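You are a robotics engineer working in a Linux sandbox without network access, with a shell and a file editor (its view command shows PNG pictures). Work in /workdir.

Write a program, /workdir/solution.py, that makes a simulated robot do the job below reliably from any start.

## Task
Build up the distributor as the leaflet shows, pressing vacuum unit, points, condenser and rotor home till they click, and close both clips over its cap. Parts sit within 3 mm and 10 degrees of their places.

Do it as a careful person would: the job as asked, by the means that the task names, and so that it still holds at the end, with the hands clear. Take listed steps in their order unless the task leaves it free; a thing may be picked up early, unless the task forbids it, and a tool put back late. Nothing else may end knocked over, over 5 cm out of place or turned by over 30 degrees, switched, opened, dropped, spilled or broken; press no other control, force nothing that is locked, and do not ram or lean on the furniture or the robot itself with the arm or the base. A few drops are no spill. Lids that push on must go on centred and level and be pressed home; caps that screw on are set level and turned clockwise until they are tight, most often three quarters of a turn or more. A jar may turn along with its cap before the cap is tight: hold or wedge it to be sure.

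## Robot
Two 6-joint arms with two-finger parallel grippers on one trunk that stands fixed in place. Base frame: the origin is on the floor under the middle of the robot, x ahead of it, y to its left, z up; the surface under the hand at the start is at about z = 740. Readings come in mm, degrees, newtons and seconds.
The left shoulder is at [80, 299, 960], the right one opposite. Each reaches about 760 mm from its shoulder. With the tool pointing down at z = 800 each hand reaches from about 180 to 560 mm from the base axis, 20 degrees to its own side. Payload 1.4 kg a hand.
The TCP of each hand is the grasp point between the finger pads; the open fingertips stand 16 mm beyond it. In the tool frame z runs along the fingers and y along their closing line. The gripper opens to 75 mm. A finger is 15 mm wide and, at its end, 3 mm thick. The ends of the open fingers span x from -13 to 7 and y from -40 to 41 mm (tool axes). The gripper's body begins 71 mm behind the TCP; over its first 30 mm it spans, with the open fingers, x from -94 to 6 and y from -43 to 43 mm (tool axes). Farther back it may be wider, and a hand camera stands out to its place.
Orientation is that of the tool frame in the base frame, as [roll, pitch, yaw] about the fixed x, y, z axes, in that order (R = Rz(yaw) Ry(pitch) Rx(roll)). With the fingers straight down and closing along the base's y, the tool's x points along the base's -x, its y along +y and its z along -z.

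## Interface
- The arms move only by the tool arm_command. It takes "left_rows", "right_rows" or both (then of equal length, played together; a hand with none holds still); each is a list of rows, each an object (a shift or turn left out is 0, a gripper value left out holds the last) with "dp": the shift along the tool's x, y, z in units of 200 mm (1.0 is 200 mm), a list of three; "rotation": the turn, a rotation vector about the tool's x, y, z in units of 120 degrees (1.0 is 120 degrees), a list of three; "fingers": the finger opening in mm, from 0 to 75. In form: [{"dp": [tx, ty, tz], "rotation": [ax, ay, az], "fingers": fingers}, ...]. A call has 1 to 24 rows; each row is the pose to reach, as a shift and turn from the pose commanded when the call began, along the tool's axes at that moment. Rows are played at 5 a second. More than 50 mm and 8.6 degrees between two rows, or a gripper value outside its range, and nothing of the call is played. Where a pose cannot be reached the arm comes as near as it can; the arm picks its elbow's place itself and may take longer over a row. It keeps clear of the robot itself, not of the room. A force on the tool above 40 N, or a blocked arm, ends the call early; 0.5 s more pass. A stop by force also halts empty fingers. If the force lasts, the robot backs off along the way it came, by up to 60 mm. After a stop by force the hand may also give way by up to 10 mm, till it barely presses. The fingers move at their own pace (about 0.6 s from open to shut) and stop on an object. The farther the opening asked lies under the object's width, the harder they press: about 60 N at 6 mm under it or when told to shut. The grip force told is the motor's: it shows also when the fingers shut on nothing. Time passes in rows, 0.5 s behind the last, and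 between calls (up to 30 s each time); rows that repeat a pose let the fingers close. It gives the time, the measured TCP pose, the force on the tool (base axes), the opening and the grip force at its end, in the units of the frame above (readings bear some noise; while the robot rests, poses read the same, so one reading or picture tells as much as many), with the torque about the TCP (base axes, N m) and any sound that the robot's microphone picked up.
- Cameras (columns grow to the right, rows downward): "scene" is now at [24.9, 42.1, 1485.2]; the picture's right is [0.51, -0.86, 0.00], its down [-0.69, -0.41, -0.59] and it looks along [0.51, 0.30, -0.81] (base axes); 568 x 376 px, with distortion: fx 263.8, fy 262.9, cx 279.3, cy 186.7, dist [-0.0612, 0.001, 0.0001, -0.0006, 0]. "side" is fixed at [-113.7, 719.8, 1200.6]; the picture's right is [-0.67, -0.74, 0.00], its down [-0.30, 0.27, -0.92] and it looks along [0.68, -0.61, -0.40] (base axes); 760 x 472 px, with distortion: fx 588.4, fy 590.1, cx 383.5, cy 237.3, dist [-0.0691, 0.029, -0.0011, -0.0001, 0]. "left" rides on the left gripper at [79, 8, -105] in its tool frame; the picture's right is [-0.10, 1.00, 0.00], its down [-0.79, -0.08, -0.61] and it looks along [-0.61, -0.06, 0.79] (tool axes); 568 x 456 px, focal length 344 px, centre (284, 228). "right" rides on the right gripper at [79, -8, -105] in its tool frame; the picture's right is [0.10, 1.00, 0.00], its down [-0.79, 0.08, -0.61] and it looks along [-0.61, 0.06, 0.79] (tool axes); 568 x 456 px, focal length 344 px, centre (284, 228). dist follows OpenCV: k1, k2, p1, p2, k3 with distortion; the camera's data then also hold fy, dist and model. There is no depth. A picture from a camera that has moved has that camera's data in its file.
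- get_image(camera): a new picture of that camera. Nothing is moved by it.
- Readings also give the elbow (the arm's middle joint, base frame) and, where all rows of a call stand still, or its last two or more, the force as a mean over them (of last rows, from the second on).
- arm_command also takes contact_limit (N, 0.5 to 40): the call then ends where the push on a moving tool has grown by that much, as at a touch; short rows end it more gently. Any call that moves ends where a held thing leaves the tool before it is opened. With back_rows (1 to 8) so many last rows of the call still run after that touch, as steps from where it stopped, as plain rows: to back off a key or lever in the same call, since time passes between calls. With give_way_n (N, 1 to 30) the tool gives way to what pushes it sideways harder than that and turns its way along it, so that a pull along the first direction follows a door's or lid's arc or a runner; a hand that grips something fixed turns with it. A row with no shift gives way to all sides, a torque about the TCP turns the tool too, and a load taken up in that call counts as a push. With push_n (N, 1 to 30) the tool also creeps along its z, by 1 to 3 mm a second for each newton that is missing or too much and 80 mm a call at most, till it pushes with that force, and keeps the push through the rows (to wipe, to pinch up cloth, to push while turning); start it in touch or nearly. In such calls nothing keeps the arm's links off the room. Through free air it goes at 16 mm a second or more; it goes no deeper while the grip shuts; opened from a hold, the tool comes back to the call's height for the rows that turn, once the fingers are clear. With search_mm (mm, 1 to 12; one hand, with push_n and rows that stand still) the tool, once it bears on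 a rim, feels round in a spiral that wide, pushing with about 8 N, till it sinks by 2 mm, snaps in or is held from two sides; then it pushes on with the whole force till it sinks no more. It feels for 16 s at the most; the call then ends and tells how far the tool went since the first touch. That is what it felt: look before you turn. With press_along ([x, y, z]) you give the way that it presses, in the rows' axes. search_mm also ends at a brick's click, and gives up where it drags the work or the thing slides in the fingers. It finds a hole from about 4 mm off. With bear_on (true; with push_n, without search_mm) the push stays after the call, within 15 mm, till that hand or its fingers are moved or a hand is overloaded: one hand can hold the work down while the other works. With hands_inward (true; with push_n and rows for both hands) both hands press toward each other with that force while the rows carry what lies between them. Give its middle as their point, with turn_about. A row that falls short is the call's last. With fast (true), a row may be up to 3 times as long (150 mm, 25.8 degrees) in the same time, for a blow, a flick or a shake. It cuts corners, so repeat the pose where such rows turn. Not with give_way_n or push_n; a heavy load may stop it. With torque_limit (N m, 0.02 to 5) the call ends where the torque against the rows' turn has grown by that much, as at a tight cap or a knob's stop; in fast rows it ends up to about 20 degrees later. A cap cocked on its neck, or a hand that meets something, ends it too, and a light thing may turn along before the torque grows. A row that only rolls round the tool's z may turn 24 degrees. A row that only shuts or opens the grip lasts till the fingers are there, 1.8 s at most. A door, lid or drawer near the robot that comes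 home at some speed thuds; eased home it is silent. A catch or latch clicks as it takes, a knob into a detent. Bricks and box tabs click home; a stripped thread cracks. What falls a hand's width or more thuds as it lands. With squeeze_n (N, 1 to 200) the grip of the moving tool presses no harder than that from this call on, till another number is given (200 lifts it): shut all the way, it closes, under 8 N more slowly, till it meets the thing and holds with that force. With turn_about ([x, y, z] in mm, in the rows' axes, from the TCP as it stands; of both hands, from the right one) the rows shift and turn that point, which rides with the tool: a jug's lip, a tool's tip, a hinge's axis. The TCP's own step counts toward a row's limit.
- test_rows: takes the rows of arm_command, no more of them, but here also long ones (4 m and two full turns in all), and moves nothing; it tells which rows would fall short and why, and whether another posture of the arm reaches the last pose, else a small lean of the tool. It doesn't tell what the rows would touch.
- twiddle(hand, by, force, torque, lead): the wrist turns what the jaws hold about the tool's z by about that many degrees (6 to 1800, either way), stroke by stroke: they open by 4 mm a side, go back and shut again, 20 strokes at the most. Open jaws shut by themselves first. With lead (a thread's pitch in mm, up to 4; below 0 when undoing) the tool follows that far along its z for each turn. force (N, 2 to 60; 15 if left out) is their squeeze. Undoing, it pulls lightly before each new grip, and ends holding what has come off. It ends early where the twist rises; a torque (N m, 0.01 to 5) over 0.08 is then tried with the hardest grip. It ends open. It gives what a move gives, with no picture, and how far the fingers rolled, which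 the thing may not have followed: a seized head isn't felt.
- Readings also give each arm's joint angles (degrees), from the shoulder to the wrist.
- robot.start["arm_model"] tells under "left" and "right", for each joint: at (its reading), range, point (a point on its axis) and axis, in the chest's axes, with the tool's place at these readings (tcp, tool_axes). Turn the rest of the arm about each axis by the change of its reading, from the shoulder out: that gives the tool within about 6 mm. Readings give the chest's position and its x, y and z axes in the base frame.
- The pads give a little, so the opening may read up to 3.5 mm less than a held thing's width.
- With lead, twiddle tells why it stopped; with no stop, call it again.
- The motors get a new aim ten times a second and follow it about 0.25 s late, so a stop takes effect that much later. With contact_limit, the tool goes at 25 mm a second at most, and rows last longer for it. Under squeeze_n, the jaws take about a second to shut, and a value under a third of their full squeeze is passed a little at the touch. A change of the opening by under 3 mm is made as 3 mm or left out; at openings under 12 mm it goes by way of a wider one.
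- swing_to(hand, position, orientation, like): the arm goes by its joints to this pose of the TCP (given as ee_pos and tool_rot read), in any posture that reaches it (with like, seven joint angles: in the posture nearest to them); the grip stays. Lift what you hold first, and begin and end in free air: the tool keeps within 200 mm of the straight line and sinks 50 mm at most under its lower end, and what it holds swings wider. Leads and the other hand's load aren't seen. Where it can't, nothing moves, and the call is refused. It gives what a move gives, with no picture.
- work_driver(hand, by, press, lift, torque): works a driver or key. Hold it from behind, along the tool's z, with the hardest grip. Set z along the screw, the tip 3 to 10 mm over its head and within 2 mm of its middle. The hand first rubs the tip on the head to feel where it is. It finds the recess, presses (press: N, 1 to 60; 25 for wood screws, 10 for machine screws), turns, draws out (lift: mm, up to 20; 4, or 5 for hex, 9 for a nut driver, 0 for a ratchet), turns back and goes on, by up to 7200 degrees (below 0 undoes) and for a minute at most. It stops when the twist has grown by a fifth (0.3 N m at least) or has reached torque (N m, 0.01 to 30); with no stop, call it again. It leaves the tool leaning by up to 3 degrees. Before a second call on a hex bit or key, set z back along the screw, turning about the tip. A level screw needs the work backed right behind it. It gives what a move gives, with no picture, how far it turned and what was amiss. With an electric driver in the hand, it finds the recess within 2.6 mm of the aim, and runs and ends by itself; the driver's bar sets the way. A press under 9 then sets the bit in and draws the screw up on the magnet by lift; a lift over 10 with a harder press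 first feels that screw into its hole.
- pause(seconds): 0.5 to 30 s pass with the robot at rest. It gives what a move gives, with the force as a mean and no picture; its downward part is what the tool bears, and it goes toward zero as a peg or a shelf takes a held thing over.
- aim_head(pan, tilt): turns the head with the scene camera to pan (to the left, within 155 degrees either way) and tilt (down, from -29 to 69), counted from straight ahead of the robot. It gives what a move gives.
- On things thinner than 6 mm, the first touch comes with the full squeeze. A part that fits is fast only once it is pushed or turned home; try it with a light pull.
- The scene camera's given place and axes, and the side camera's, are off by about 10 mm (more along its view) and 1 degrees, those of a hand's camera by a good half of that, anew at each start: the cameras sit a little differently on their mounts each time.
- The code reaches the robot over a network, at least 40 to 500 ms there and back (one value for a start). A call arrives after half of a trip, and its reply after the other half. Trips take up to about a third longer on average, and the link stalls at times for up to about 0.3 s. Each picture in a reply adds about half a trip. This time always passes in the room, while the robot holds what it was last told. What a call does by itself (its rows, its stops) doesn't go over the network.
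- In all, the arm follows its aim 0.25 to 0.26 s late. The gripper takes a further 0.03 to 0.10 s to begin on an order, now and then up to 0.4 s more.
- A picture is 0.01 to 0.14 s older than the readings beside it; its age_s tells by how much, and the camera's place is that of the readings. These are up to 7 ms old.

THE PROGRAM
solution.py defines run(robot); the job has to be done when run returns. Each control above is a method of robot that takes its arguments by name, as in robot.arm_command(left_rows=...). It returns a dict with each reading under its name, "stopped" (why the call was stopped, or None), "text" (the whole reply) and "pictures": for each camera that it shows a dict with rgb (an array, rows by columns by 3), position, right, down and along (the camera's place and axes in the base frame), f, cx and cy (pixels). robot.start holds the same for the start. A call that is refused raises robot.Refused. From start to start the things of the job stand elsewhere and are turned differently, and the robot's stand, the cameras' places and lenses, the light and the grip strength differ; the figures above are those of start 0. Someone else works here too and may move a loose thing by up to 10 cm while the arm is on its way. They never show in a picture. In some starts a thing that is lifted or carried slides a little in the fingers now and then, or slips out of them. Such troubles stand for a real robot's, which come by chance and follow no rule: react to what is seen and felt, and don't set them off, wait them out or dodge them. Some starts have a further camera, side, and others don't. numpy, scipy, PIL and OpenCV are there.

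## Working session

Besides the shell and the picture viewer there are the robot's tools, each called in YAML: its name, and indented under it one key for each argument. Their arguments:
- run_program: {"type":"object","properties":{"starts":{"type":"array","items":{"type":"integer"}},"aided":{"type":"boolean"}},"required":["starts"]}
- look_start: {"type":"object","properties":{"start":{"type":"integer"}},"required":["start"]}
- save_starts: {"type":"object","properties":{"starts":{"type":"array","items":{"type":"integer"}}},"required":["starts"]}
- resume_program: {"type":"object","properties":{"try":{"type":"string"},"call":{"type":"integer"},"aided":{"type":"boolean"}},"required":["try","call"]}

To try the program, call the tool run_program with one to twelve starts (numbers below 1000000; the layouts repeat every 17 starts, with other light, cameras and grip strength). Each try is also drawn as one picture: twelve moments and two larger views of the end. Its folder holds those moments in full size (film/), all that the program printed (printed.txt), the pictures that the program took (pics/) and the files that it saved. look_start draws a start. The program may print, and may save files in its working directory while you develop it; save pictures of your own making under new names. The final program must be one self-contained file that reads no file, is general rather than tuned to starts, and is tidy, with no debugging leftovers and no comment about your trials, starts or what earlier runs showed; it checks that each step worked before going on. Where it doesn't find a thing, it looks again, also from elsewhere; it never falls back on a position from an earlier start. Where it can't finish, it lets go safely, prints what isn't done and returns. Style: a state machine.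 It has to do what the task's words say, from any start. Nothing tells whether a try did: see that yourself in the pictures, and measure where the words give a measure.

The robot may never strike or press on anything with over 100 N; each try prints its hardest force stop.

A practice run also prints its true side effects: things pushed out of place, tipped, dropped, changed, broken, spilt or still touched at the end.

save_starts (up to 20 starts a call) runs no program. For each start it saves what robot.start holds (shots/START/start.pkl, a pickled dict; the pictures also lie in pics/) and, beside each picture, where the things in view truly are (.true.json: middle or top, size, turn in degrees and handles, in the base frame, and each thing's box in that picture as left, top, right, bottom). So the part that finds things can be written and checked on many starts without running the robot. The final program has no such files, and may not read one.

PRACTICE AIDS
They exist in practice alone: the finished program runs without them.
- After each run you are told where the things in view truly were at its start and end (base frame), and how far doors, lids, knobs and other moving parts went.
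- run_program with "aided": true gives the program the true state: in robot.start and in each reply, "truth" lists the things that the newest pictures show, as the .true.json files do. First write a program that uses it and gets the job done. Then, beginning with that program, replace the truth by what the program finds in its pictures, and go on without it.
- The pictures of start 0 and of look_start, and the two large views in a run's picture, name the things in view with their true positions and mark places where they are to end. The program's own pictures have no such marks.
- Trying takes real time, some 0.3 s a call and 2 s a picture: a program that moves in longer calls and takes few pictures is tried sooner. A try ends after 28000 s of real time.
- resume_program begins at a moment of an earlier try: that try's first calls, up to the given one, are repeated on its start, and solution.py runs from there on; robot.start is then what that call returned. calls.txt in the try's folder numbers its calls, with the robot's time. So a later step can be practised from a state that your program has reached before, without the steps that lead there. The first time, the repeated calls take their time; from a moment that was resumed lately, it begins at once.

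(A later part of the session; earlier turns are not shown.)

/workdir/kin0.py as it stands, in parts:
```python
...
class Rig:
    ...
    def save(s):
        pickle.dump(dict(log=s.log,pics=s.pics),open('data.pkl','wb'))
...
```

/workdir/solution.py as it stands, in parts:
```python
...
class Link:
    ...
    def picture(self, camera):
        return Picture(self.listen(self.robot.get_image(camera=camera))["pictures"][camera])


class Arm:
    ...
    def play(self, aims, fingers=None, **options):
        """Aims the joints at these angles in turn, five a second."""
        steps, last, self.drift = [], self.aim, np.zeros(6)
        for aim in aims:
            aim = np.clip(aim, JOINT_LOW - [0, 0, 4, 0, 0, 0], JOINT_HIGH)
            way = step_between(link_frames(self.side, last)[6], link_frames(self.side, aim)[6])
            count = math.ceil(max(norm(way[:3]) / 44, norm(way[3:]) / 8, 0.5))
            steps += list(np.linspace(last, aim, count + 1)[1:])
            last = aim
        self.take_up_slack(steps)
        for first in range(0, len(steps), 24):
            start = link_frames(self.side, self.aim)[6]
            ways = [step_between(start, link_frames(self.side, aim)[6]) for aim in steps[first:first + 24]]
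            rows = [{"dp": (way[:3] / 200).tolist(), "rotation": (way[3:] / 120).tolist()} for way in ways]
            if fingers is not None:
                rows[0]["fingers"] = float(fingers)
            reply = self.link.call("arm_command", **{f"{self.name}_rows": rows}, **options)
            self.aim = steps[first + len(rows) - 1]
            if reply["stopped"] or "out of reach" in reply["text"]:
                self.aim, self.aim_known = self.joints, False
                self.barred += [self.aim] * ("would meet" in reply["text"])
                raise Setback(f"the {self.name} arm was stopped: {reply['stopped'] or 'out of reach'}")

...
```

View /workdir/chk_a.png

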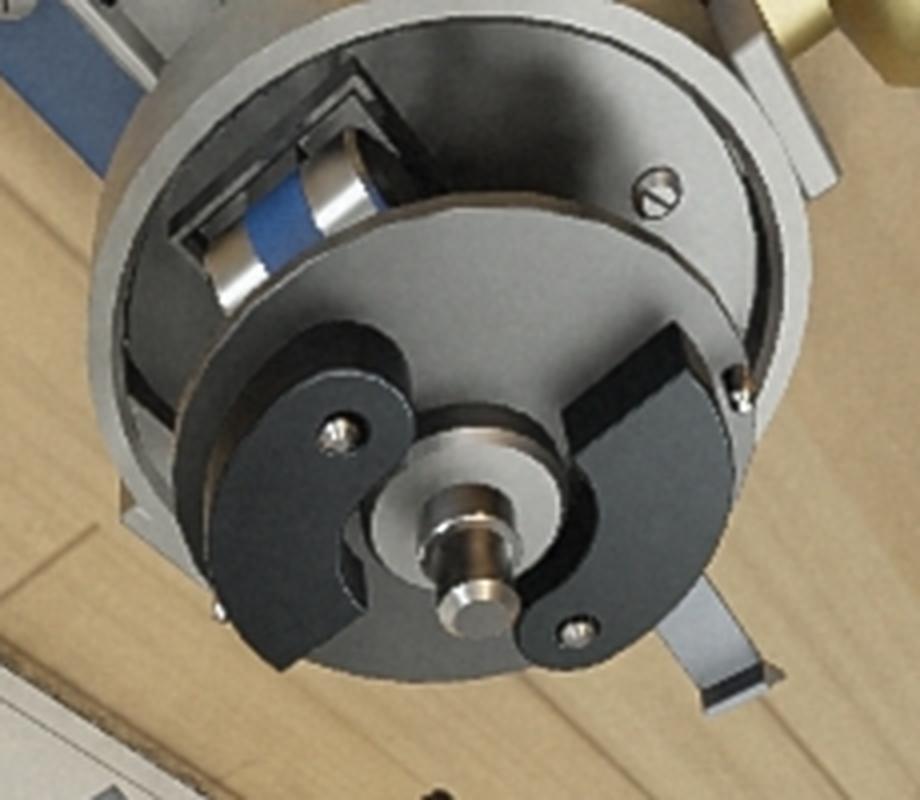

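View /workdir/chk_b.png

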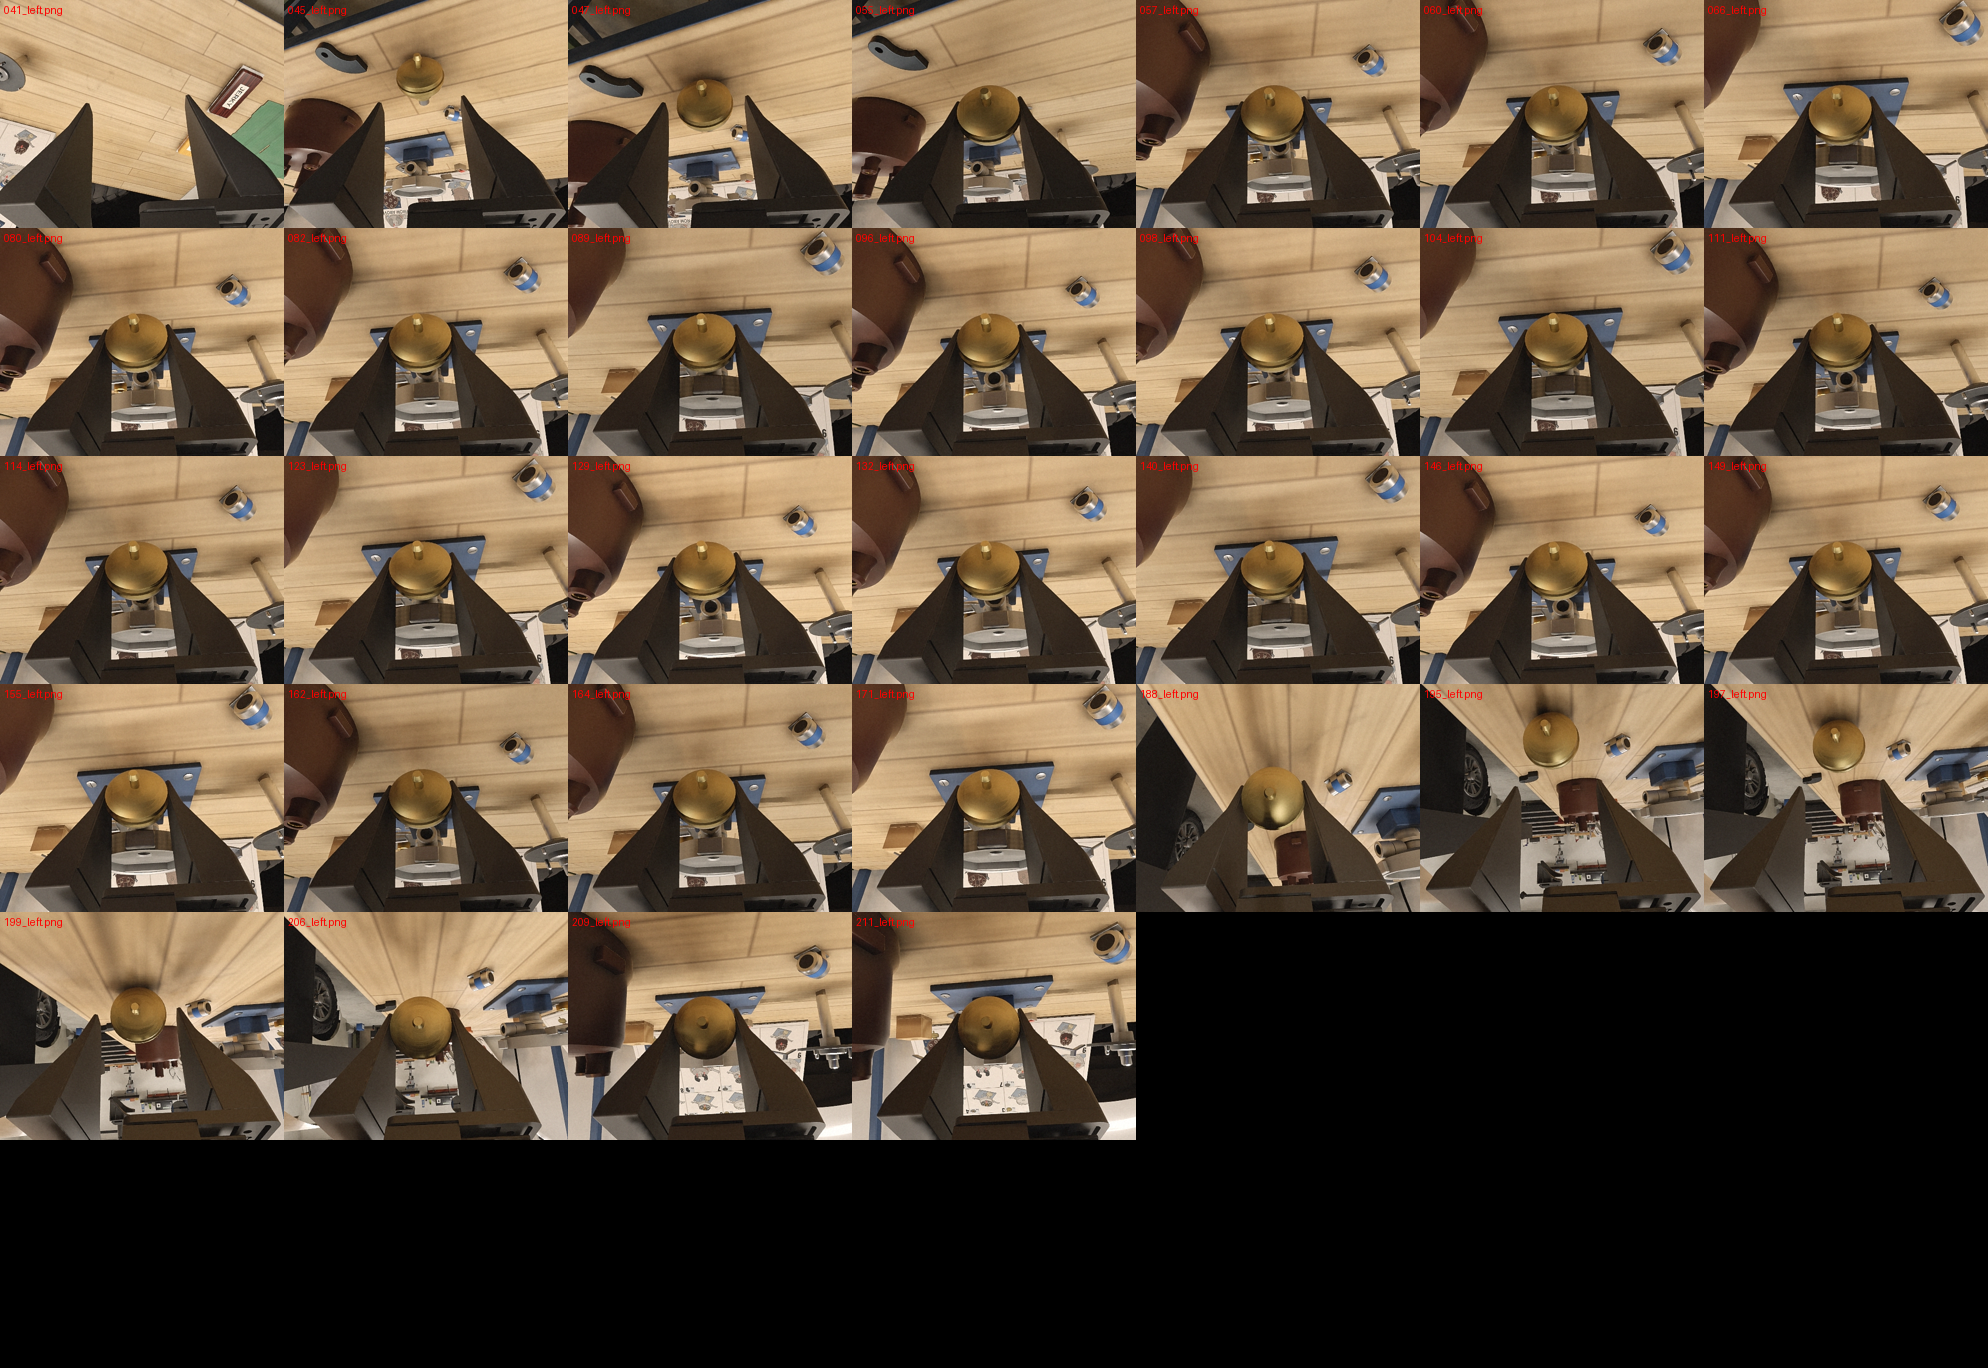

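```bash
cd /workdir && python3 - <<'E'
from PIL import Image, ImageDraw
import os
d='runs/061_start213/pics'
fs=sorted([f for f in os.listdir(d) if f.endswith('.png') and 206<=int(f.split('_')[0])<=400], key=lambda f:int(f.split('_')[0]))
print(len(fs),fs)
fs=fs[:35]
W,H=284,228
im=Image.new('RGB',(W*7,H*5))
for i,f in enumerate(fs):
    p=Image.open(os.path.join(d,f)).convert('RGB').resize((W,H))
    ImageDraw.Draw(p).text((4,4),f,fill=(255,0,0))
    im.paste(p,((i%7)*W,(i//7)*H))
im.save('chk_b.png')
E
sed -n 175,300p runs/061_start213/calls.txt | tr '\n' ';' | sed 's/arm_command/ac/g; s/get_image/IMG/g'; echo; sed -n 1855,2625p solution.py
```

```text
37 ['206_left.png', '209_left.png', '211_left.png', '218_left.png', '234_right.png', '237_right.png', '246_right.png', '249_right.png', '261_left.png', '264_left.png', '266_left.png', '275_left.png', '277_left.png', '279_left.png', '285_left.png', '288_left.png', '293_left.png', '298_left.png', '300_left.png', '309_left.png', '313_left.png', '321_left.png', '323_left.png', '329_left.png', '331_left.png', '338_left.png', '340_left.png', '348_left.png', '350_left.png', '358_left.png', '360_left.png', '368_left.png', '372_left.png', '374_left.png', '381_left.png', '396_left.png', '398_left.png']
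175 466.4 s ac;176 466.7 s IMG;177 469.7 s ac;178 470.1 s IMG;179 472.1 s ac;180 474.1 s ac;181 475.9 s ac;182 479.3 s ac;183 484.1 s ac;184 484.4 s IMG;185 486.9 s ac;186 492.1 s ac;187 495.9 s ac;188 499.9 s ac;189 503.7 s ac;190 505.7 s ac;191 507.9 s ac;192 510.5 s ac;193 512.3 s ac;194 518.6 s ac;195 519.6 s swing_to;196 525.4 s ac;197 527.6 s ac;198 529.6 s ac;199 530.0 s IMG;200 535.9 s ac;201 536.2 s IMG;202 539.0 s ac;203 541.1 s ac;204 542.9 s ac;205 545.1 s ac;206 547.1 s ac;207 548.9 s ac;208 551.9 s ac;209 553.9 s ac;210 554.2 s IMG;211 556.4 s ac;212 562.4 s ac;213 562.7 s IMG;214 566.1 s ac;215 568.5 s ac;216 570.4 s ac;217 573.5 s ac;218 579.8 s ac;219 582.8 s ac;220 583.8 s swing_to;221 589.4 s ac;222 590.4 s ac;223 592.2 s ac;224 592.5 s IMG;225 597.3 s ac;226 597.5 s IMG;227 603.2 s ac;228 603.5 s IMG;229 606.1 s ac;230 607.9 s ac;231 609.4 s ac;232 610.8 s ac;233 612.9 s ac;234 614.6 s ac;235 616.9 s ac;236 618.7 s ac;237 619.0 s IMG;238 623.9 s ac;239 624.2 s IMG;240 627.4 s ac;241 627.7 s IMG;242 630.3 s ac;243 632.1 s ac;244 635.8 s ac;245 640.2 s ac;246 640.5 s IMG;247 642.2 s ac;248 647.0 s ac;249 647.3 s IMG;250 649.3 s ac;251 651.1 s ac;252 653.5 s ac;253 655.5 s ac;254 655.8 s IMG;255 662.4 s ac;256 666.0 s ac;257 667.8 s ac;258 668.2 s IMG;259 673.2 s ac;260 673.4 s IMG;261 675.7 s ac;262 677.5 s ac;263 679.7 s ac;264 681.7 s ac;265 683.3 s ac;266 685.1 s ac;267 687.5 s ac;268 689.5 s ac;269 689.8 s IMG;270 691.7 s ac;271 697.7 s ac;272 699.1 s ac;273 699.4 s IMG;274 702.4 s ac;275 704.2 s ac;276 706.0 s ac;277 709.0 s ac;278 715.9 s ac;279 719.3 s ac;280 719.6 s IMG;281 724.7 s ac;282 725.0 s IMG;283 727.0 s ac;284 728.8 s ac;285 730.6 s ac;286 733.0 s ac;287 734.8 s ac;288 735.1 s IMG;289 738.7 s ac;290 739.0 s IMG;291 742.0 s ac;292 744.0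 s ac;293 745.8 s ac;294 748.8 s ac;295 752.9 s ac;296 753.1 s IMG;297 757.8 s ac;298 758.1 s IMG;299 760.6 s ac;300 762.4 s ac;


def clip_frame(housing, side, angle):
    return housing @ pose(rz(90 - 90 * side)) @ pose(rx(-angle), CLIP_PIVOT)


class Crew:
    """The two arms, of which one works while the other is parked, and what they know of the bench."""

    def __init__(self, robot):
        self.link = Link(robot)
        self.arms = [Arm(self.link, name) for name in ("left", "right")]
        self.world = World(self.arms)
        self.floor, self.working, self.visited, self.clips = 130, None, [], {}

    @property
    def housing(self):
        return self.world.find(HOUSING)[0]

    @staticmethod
    def parking(arm):
        return nominal_joints(arm.side, pose(DOWN, (200, 420 * arm.side, 980)))

    def park(self):
        if self.working:
            self.travel(self.working, self.parking(self.working))
            # A stop of either arm moves the aims of both, so that of a parked arm cannot be trusted.
            self.working.aim_known, self.working = False, None

    def travel(self, arm, goal, opening=None):
        """Takes an arm to joint angles on a route clear of everything known."""
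        if self.working is not arm:
            self.park()
        self.working = arm
        paths = (route(self.world.things, arm, goal, self.floor, care) for care in (1, 0.6, 0.3, 0.1))
        path = goal is not None and next(filter(None, paths), None)
        if not path:
            raise Setback(f"the {arm.name} arm finds no route")
        arm.tweak = np.eye(4)
        if not arm.aim_known:
            arm.go(path[:1])
            with contextlib.suppress(Setback):
                arm.swing(path[0])
        arm.go(path)
        if opening is not None and abs(arm.opening - opening) > 2:
            arm.set_fingers(opening)

    @staticmethod
    def rise(arm, height):
        joints = raised(arm, arm.tool, height)
        if joints is not None:
            arm.go([joints])

    def look(self, arm):
        for old in self.world.views if not self.floor else []:
            old.picture = old.cover = None
        view = View(arm, self.link.picture(arm.name))
        if arm.load is None and len(self.world.mounts[arm]) < 5:
            self.world.measure_mount(view)
        return view

    def look_at(self, point, distance, arms=None, worth=None):
        """Looks at a point from a good place that has not been used for it before."""
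        options = []
        for arm in arms or self.arms:
            for cost, joints in viewpoints(self.world.things, arm, point, distance, self.floor):
                repeats = sum(other is arm and np.abs(joints - seen).max() < 12 for other, seen in self.visited[-12:])
                cost += 2 * repeats + 0.5 * (arm is not self.working) + norm(point - arm.foot) / 200
                options.append((cost - (worth(arm, joints) if worth else 0), arm, joints))
        for _, arm, joints in sorted(options, key=lambda option: option[0])[:6]:
            if arm is not self.working or route(self.world.things, arm, joints, self.floor):
                self.visited.append((arm, joints))
                self.travel(arm, joints)
                return self.look(arm)
        return None

    def sweep(self, interest, limit):
        """Yields views of the bench that go where the interest is greatest and use it up."""
        interest = interest.astype(np.float32)
        for _ in range(limit):
            smooth = cv2.GaussianBlur(interest, (0, 0), 40 / GRID_PACE)
            point = GRID[np.unravel_index(smooth.argmax(), smooth.shape)]
            interest *= 1 - 0.6 * (np.linalg.norm(GRID - point, axis=2) < 70)
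            view = self.look_at(point, 350) or self.look_at(point, 430)
            if view:
                yield view
                interest *= 1 - 0.8 * self.shown(view)

    def shown(self, view):
        """The part of the grid that a view shows well."""
        self.world.cover(view)
        return cv2.erode(view.shows(GRID)[1].astype(np.uint8), np.ones((13, 13), np.uint8))

    def bench(self, depth=250):
        """The part of the grid that belongs to the job: round the housing and not under the leaflet."""
        x, y, _ = np.moveaxis(carry(inv(self.housing.frame), GRID), -1, 0)
        behind, beside, _ = np.moveaxis(carry(inv(self.world.find(LEAFLET)[0].frame), GRID), -1, 0)
        return (np.abs(x) < depth) & (np.abs(y) < 470) & ((behind < 0) | (np.abs(beside) > 210))

    def spot(self, view, kinds, region, anyhow=False):
        """Adds the things of these kinds that a view shows in a region to the map."""
        for kind in kinds:
            self.world.cover(view)
            rests = kind.rests if anyhow or kind is SHAFT else kind.rests[:2 if kind is POINTS else 1]
            points = self.world.spots(view, kind, region)
            fit = best_of(self.world.identify(view, kind, point, rests) for point in points)
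            if fit:
                self.world.add(view, kind, fit)

    def missing(self, kinds):
        return [kind for index, kind in enumerate(kinds) if kinds[:index].count(kind) >= len(self.world.find(kind))]

    def find_housing(self):
        ahead = (GRID[..., 0] > 320) & (np.linalg.norm(GRID[..., :2], axis=2) < 680)
        for view in self.sweep(ahead * np.exp(-(GRID[..., 1] / 400) ** 2) * (GRID[..., 0] < 560), 16):
            self.spot(view, [HOUSING], ahead)
            if self.world.find(HOUSING):
                return view
        raise Setback("the housing was not found")

    def calibrate(self, arm):
        """Looks at the housing from the places that tell most about an arm's errors."""
        def worth(_, joints):
            slopes = self.world.slopes_to(arm, joints, self.housing) / VIEW_NOISE[:, None]
            return 0.5 * np.linalg.slogdet(np.eye(6) + slopes @ self.world.covariance @ slopes.T)[1]

        views = []
        for _ in range(7):
            view = (self.look_at(self.housing.middle, 250, [arm], worth)
                    or self.look_at(self.housing.middle, 400, [arm], worth))
            fit = view and self.world.fit(view, self.housing)
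            fit = fit and fit.slide().settle().best_turn(HOUSING.alike)
            if fit and fit.plausible:
                self.world.record(view, self.housing, fit)
                views.append(view)
            if view is None or len(views) == 4:
                break
        return views

    def survey(self):
        """Finds the housing, learns the arms' errors by it, and finds the leaflet and the parts."""
        self.world, self.working = World(self.arms), None
        for arm in sorted(self.arms, key=lambda arm: -arm.side * arm.tool[1, 3]):
            arm.swing(self.parking(arm))
            arm.aim_known = False
        views = [self.find_housing()]
        self.world.things.append(Thing(LEAFLET, self.housing.frame @ shift(110, 0, 0)))
        for arm in sorted(self.arms, key=lambda arm: arm is not self.working):
            views += self.calibrate(arm)
        self.housing.anchor(np.eye(6) * 0.02 ** 2)
        self.clips = {side: Thing(CLIP, clip_frame(self.housing.frame, side, CLIP_OPEN), np.diag(CLIP_SPREAD ** 2))
                      for side in (1, -1)}
        self.world.things += self.clips.values()
        self.world.place_leaflet(views)
        interest = self.bench().astype(float)
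        for view in views:
            self.spot(view, self.missing(LOOSE), self.bench())
            interest *= 1 - 0.8 * self.shown(view)
        for count, view in enumerate(self.sweep(interest, 20)):
            views.append(view)
            self.study(view, self.missing(LOOSE), self.bench(), anyhow=count > 9)
            if not self.missing(LOOSE):
                break
        self.world.place_leaflet(views)
        self.floor = 0

    def study(self, view, kinds, region, anyhow):
        """Measures the large things that a view shows and looks for those that are missing."""
        for kind in (HOUSING, CAP, PLATE):
            for thing in self.world.find(kind):
                self.world.track(view, thing)
        self.spot(view, kinds, region, anyhow)

    def clip_angle(self, view, side):
        """The angle at which a view shows a clip, or None where it is not made out."""
        clip, fits = self.clips[side], {}
        for angle in range(CLIP_OPEN, -1, -15):
            clip.frame = clip_frame(self.housing.frame, side, angle)
            fits[angle] = self.world.measure(view, clip)
        angle = max(filter(fits.get, fits), key=lambda angle: fits[angle].score, default=None)
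        clip.frame = clip_frame(self.housing.frame, side, angle or 0)
        return angle


# ----------------------------------------------------------------------------------------------
# The job as a state machine: each state does one step, checks it and returns the next state
# ----------------------------------------------------------------------------------------------

PATIENCE = 32
PRESSES = [(8, 0, 0), (14, 0, 0), (19, 0, 0), (24, 0, 0), (24, 0, 3), (24, 0, -3), (29, 0, 0), (29, 2, 0), (29, -2, 0),
           (34, 0, 0), (34, 0, 4), (34, 0, -4)]
GRIP_SPREAD = np.array([0.9, 0.7, 0.9, 1.0, 0.7, 1.5])
FINGER_FACES = np.array([[1, 0, 0], [0, cos(12), sin(12)], [0, -cos(12), sin(12)], [-cos(42), 0, sin(42)]])
CLIP_ARC = [(62, 100), (42, 108)] + [(35 + angle / 18, angle) for angle in range(98, 0, -8)]
ASIDES = [0.8 * math.sqrt(max(k - 1, 0)) * np.array([cos(137 * k), sin(137 * k)]) for k in range(14)]


class Job(Crew):
    def __init__(self, robot):
        super().__init__(robot)
        self.step, self.seated, self.open_clips = 0, [], [1, -1]
        self.part = self.move = self.way_out = self.last_place = self.oriented = None
        self.tries, self.clicks, self.presses, self.shunned, self.unhemmed = 0, 0, [], [], []

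    # ---- what is where

    @property
    def seat(self):
        return SEATS[self.step]

    @property
    def loose(self):
        return [thing for thing in self.world.things if thing.kind in GRASPS and thing not in self.seated]

    def others(self, *parts):
        return [thing for thing in self.world.things if thing not in parts]

    def base_frame(self, seat):
        """Where a seat's base is, or will be."""
        placed = [thing.frame for thing in [self.housing] + self.seated if thing.kind is seat.base]
        return placed[0] if placed else self.housing.frame @ [s for s in SEATS if s.kind is seat.base][-1].frames[0]

    def track_assembly(self, view):
        for thing in [self.housing] + [thing for thing in self.seated if thing.kind in (PLATE, SHAFT)]:
            self.world.track(view, thing)

    def free_spots(self, part):
        """Some places on the bare bench where a part could be laid down."""
        radius = part.kind.mesh.radius
        places = carry(self.housing.frame, [(x, y, 0) for x in range(-170, 60, 25) for y in range(-380, 381, 25)
                                            if math.hypot(x, y) > 140 + radius])
        places = np.array([place for place in places if place[0] > 270
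                           and points_gap(self.others(part), place[None] + 15 * UP, 200) > radius + 35])
        handy = [(360, 0), (400, 150), (400, -150), (400, 300), (400, -300), part.middle[:2]]
        return np.unique([places[np.linalg.norm(places[:, :2] - near, axis=1).argmin()] for near in handy], axis=0)

    # ---- planning

    def planner(self, part, others):
        seat = next(seat for seat in SEATS[self.step:] if seat.kind is part.kind)
        shunned = [(arm, tool) for kind, arm, tool in self.shunned if kind is part.kind]
        least_room = np.interp(self.tries, (4, 10), (2, 0.2))
        return Planner(self.arms, others, part, seat, self.base_frame(seat), shunned, least_room)

    def best_move(self, parts, leave_out=()):
        """The best move that brings one of these parts to its seat or nearer to it."""
        moves = []
        for part in parts:
            planner = self.planner(part, self.others(part, *leave_out))
            moves.append(planner.plan(self.free_spots(part)))
        return min(filter(None, moves), key=lambda move: move.cost + 4 * (not move.final), default=None)

    def rescue(self):
        """The move that takes a later part from where the assembly would come to hem it in."""
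        for part in self.loose:
            turn = next(index for index, seat in enumerate(SEATS) if seat.kind is part.kind)
            if turn > self.step and part not in self.unhemmed:
                ahead = SEATS[self.step:turn]
                then = [thing for thing in self.others(part) if thing.kind not in [seat.kind for seat in ahead]]
< truncated lines 262-459 >
...elf.move.arm
        self.part, arm.load, self.way_out = Thing(self.part.kind, frame, doubt), None, None
        self.world.things.append(self.part)
        arm.glide(shift(0, 0, 18) @ arm.tool if self.move.final else withdrawn(arm.tool, 22), 3, free=False)

    # ---- states: seating a part

    @property
    def way(self):
        return self.base_frame(self.seat)[:3, :3] @ self.seat.way

    def place_near(self, frame):
        """Of the places that the seat allows, the one nearest to a frame."""
        return min((self.base_frame(self.seat) @ place for place in self.seat.frames),
                   key=lambda place: norm(step_between(place, frame)))

    @property
    def goal(self):
        return self.place_near(self.move.goal)

    def across(self, amounts):
        """A vector at right angles to the way in."""
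        first = unit(np.cross(self.way, (0, 1, 0) if self.seat.way[2] else UP))
        return amounts[0] * first + amounts[1] * np.cross(self.way, first)

    def seat_pose(self, out, aside=(0, 0), twist=0):
        """The tool's pose with the part so far out of its seat, aside, and twisted about the way in."""
        part = self.goal @ pose(rotmat(self.seat.way * twist))
        return shift(*(self.across(aside) - self.way * out)) @ part @ inv(self.move.arm.load.frame)

    def offset(self, aside=(0, 0)):
        """How far the load is out of its seat, and how far off the line that leads there."""
        arm = self.move.arm
        miss = ((arm.tool - self.seat_pose(0, aside)) @ arm.load.frame)[:3, 3]
        return -miss @ self.way, norm(np.cross(miss, self.way))

    @property
    def docked(self):
        """Whether the load is in the mouth of its seat."""
        out, off = self.offset()
        return -4 < out < self.seat.mouth + 2.5 and off < 4

    def line_up(self):
        """Brings the part before the mouth of its seat."""
        arm, seat, self.clicks = self.move.arm, self.seat, self.link.clicks
        if not self.docked:
            gap = next((gap for gap in (24, 20, 16)
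                        if joint_room(arm.joints_for(self.seat_pose(seat.mouth + gap))) > 1), 12)
            self.travel(arm, arm.reach(self.seat_pose(seat.mouth + gap)))
            self.sight()
        self.way_out = self.seat_pose(seat.mouth + 12)
        arm.glide(self.seat_pose(seat.mouth + 8), 3)
        self.sight()
        return self.insert

    def ease(self):
        """Takes the strain off the arm where the load is."""
        arm = self.move.arm
        joints = arm.joints_for(self.seat_pose(self.offset()[0] + 0.5) @ inv(arm.tweak))
        arm.bear([(arm.joints if joint_room(joints) < 0 else joints, np.zeros(3))], self.goal[:3, 3])

    def wiggle(self, out, force, twist, aside=(0, 0)):
        """Presses the load lightly and twists it to and fro."""
        arm = self.move.arm
        path = [arm.joints_for(self.seat_pose(out, aside, twist * sin(angle)) @ inv(arm.tweak))
                for angle in range(0, 361, 24)]
        path = [joints for joints in path if joint_room(joints) >= 0] or [arm.joints]
        arm.follow(path, arm.strain(force * self.way, self.goal[:3, 3]), free=False)

    def creep_up(self, aside):
        """Comes close to the mouth in short steps that correct the load's place across the way."""
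        arm, mouth = self.move.arm, self.seat.mouth
        for gap in (4.5, 2.5, 2, 1.5, 1.5):
            arm.glide(self.seat_pose(mouth + gap, aside), 1)
            out, off = self.offset(aside)
            if gap < 3 and off < 0.5 or out < mouth + 0.5 and off < 1:
                break

    def insert(self):
        """Slides the part in, and tries again, more and more aside, while it stays on the rim."""
        arm, seat = self.move.arm, self.seat
        for count, aside in enumerate(ASIDES):
            self.creep_up(aside)
            arm.glide(self.seat_pose(seat.inside - 2, aside), 0.9, free=False)
            self.wiggle(seat.inside - 2, 2 * (not seat.let_go), 10 if seat.turned_in else 3, aside)
            self.sight()
            if self.offset()[0] < np.interp(count, (1, 6), (seat.inside, seat.mouth - 1)):
                arm.glide(self.seat_pose(seat.let_go), 2, free=False)
                return self.press if seat.clicks else self.bed_in
            self.ease()
            arm.glide(self.seat_pose(seat.mouth + 8), 2.5)
        raise Setback(f"the {seat.kind.name} does not go in")

    def bed_in(self):
        """Works a part that does not click down into its seat and sets its turn right."""
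        arm = self.move.arm
        if not self.seat.let_go:
            self.wiggle(0, 4, 3)
            self.sight()
            if abs(step_between(self.goal, arm.tool @ arm.load.frame)[5]) > 2:
                with contextlib.suppress(Setback):
                    arm.glide(self.seat_pose(0), 1, free=False)
        return self.release

    @property
    def clicked(self):
        return self.link.clicks > self.clicks

    def press_till_click(self, arm, tool, way, point, play):
        """Presses in short strokes, harder and harder and rocking a little, while the hand stays in its place."""
        while self.presses and not self.clicked:
            force, *rock = self.presses.pop(0)
            with contextlib.suppress(Setback):
                level, push = arm.reach(tool), force * way
                rocked = arm.reach(pose(rotmat(tool[:3, :2] @ rock), point) @ shift(*-point) @ tool)
                arm.bear([(level, push), (rocked, push), (level, 3 * way)], point)
            if arm.miss(tool) > play:
                break
        return self.clicked

    def press(self):
        """Presses the part home, and lines it up again where a blocked arm has backed off with it."""
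        self.wiggle(0, 4, 3)
        if self.press_till_click(self.move.arm, self.seat_pose(0), self.way, self.goal[:3, 3], 9):
            return self.release
        if not self.presses:
            raise Setback(f"the {self.part.kind.name} does not click")
        return self.line_up

    def release(self):
        """Takes the strain off the arm and lets go of the part in its seat."""
        arm = self.move.arm
        self.ease()
        arm.set_fingers(self.move.grasp.opening)
        self.leave(self.goal, doubt_about(self.goal, self.goal[:3, 3], ASKEW_SPREAD))
        self.rise(arm, 35)
        return self.check

    def sits(self):
        return self.seat.holds(self.part, self.place_near(self.part.frame))

    def inspect(self):
        """Looks at the part that was let go, from elsewhere too, till it is seen to sit right."""
        view = self.look(self.move.arm)
        for distance in (160, 200, 240, None):
            if view:
                self.track_assembly(view)
                self.part = self.world.track_seated(view, self.part, self.goal)
            if distance is None or self.part in self.world.marks and self.sits():
                break
            view = self.look_at(self.part.middle, distance + 2 * self.part.kind.mesh.radius)
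        if self.part not in self.world.marks:
            self.last_place = self.part.middle
            self.world.things.remove(self.part)
            raise Setback(f"the {self.part.kind.name} is not seen in its seat")

    def check(self):
        """Makes sure that the part has clicked, or else that it is seen to sit in its place."""
        kind = self.part.kind
        if not (self.seat.clicks and self.clicked):
            self.inspect()
            if self.seat.clicks or not self.sits():
                raise Setback(f"the {kind.name} does not sit right")
        self.tries, self.shunned = 0, []
        if self.step + 1 < len(SEATS) and SEATS[self.step + 1].turned_in:
            self.step += 1
            if not self.sits():
                return self.choose
        turn = step_between(self.place_near(self.part.frame), self.part.frame)[5]
        self.world.things.remove(self.part)
        place = self.base_frame(self.seat) @ self.seat.frames[0] @ pose(rz(turn))
        self.seated.append(near_place(kind, place, SNUG_SPREAD))
        self.world.things.append(self.seated[-1])
        self.step += 1
        return self.choose

    # ---- states: the clips and the end

    def clip_way(self, side, rot):
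        """Tool poses that bring the shut fingertips under a clip's tab and lift it up to the cap."""
        hinge = clip_frame(self.housing.frame, side, 0)
        return [pose(hinge[:3, :3] @ rot, carry(hinge, (0, radius * sin(angle), radius * cos(angle))))
                @ shift(*-FINGERTIP) for radius, angle in CLIP_ARC]

    def plan_clip(self, side):
        """The arm that closes a clip best, and the tool's turn in the axes of the clip's hinge."""
        options, inward = [], -side * self.housing.frame[:3, 1]
        for swing, lean, roll in itertools.product(range(-75, 76, 15), (55, 45, 35, 25), range(0, 360, 15)):
            rot = rz(swing) @ rx(-lean) @ rz(roll) @ DOWN
            ramp = (FINGER_FACES @ rot[2]).max()
            way = self.clip_way(side, rot) if ramp > sin(21) else []
            for arm in self.arms:
                path = [arm.joints_for(tool) for tool in way[::2] + way[-1:]]
                if path and min(map(joint_room, path)) > 4:
                    strain = arm.strain(25 * inward, carry(way[-1], FINGERTIP), path[-1])
                    cost = 10 * max(0, 0.65 - ramp) + abs(swing) / 40 + np.abs(strain).max() / 10
                    options.append((cost + max(0, 2 - joint_room(path[-1] + strain)) / 4, arm, rot, path))
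        best = None
        for cost, arm, rot, path in sorted(options, key=lambda option: option[0]):
            if best is None or cost < best[0]:
                away = min(arm_gap(self.others(*self.seated, self.housing, *self.world.find(CLIP)), arm, joints, 0)
                           for joints in path)
                close = min(things_gap(self.seated, shift(*(-12 * inward)) @ arm.tool_at(joints), 0) for joints in path)
                cost += max(0, 15 - away) / 3 + max(0, 15 - close) / 2
                if away > 4 and close > 10 and (best is None or cost < best[0]):
                    best = cost, arm, rot
        if best is None:
            raise Setback("a clip is out of reach")
        return best[1:]

    def close_clip(self):
        """Lifts a clip with the fingertips and presses it over the cap till it clicks."""
        side, self.move, self.clicks = self.open_clips[0], None, self.link.clicks
        arm, rot = self.plan_clip(side)
        self.travel(arm, arm.reach(self.clip_way(side, rot)[0]), 0)
        self.track_assembly(self.look(arm))
        way, inward = self.clip_way(side, rot), -side * self.housing.frame[:3, 1]
        self.way_out = shift(*(-50 * inward)) @ way[-1]
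        arm.glide(way[1], 3)
        arm.follow([arm.reach(tool) for tool in way[2:]], free=False)
        arm.glide(shift(*(-10 * inward)) @ way[-1], 2.5, free=False)
        arm.settle(shift(*(-5 * inward)) @ way[-1], 1.2)
        arm.glide(way[-1], 1, free=False)
        if not self.press_till_click(arm, way[-1], inward, carry(way[-1], FINGERTIP), 15):
            raise Setback("a clip does not click")
        self.open_clips.pop(0)
        self.clips[side].frame = clip_frame(self.housing.frame, side, 0)
        self.back_out(arm)
        return self.choose

    def review(self):
        """Looks the work over till the cap is seen in its seat and each clip against it."""
        def worth(arm, joints):
            return -abs(carry(inv(self.housing.frame), arm.tool_at(joints)[:3, 3])[1] - 80 * sum(unseen)) / 40

        place, unseen, sprung, cap_sits = self.seated[-1].prior, {1, -1}, set(), False
        for distance in (250, 280) * 3:
            view = self.look_at(place[:3, 3], distance, worth=worth) if unseen or not cap_sits else None
            if view:
                self.world.track(view, self.housing)
                self.seated[-1] = cap = self.world.track_seated(view, self.seated[-1], place)
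                cap_sits = cap_sits or cap in self.world.marks and SEATS[-1].holds(cap, place)
                angles = {side: self.clip_angle(view, side) for side in unseen}
                unseen -= {side for side, angle in angles.items() if angle in (0, 15)}
                sprung |= {side for side, angle in angles.items() if angle}
        self.open_clips = list(sprung & unseen)
        if not cap_sits:
            self.step -= 1
            return self.give_up
        return self.choose if self.open_clips else self.finish

    def finish(self):
        self.park()
        print("The distributor is built up and both clips are closed.")

    # ---- states: after a setback

    def after(self, setback):
        print(f"Setback: {setback}")
        self.tries += 1
        return self.recover if self.tries < PATIENCE + 6 else self.give_up

    def back_out(self, arm):
        way_out, self.way_out = self.way_out, None
        if way_out is not None:
            arm.glide(way_out, 3, free=False)

    def recover(self):
        """Backs out of where the arm was stopped, and has what it still holds laid down."""
        arm, move = self.working, self.move
        if self.floor:
            return self.start
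        if move and arm is move.arm:
            self.shunned.append((move.part.kind, arm, move.grasp.tool))
            if arm.load:
                arm.set_fingers(0)
            if arm.load and arm.opening < move.grasp.width - 5:
                self.last_place, arm.load = carry(arm.tool, arm.load.middle), None
            if arm.load is None:
                arm.set_fingers(move.grasp.opening)
            elif move.final and (self.seat.turned_in or self.docked and self.clicked):
                return self.release
        if arm:
            self.back_out(arm)
        if arm and arm.load:
            move.final = False
            return self.convey
        return self.choose

    def give_up(self):
        """Lets go, clears the hands and tells what is left to do."""
        left = [seat.kind.name for seat in SEATS[self.step:] if not seat.turned_in or seat is self.seat]
        print("Not done:", ", ".join(left + ["clip"] * len(self.open_clips)))
        with contextlib.suppress(Setback):
            if self.working and self.working.load:
                self.let_down(self.working)
            self.park()

    def let_down(self, arm):
        """Lowers the load till it rests on something, and opens the fingers."""
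        height = carry(arm.tool @ arm.load.frame, arm.load.kind.cloud)[:, 2].min() - TABLE
        with contextlib.suppress(Setback):
            arm.play(arm.line(shift(0, 0, -height) @ arm.tool, 5), contact_limit=12)
        arm.load = None
        arm.set_fingers(self.move.grasp.opening)


def run(robot):
    job = Job(robot)
    state = job.start
    while state:
        try:
            state = state()
        except (Setback, np.linalg.LinAlgError) as setback:
            state = job.after(setback)
```

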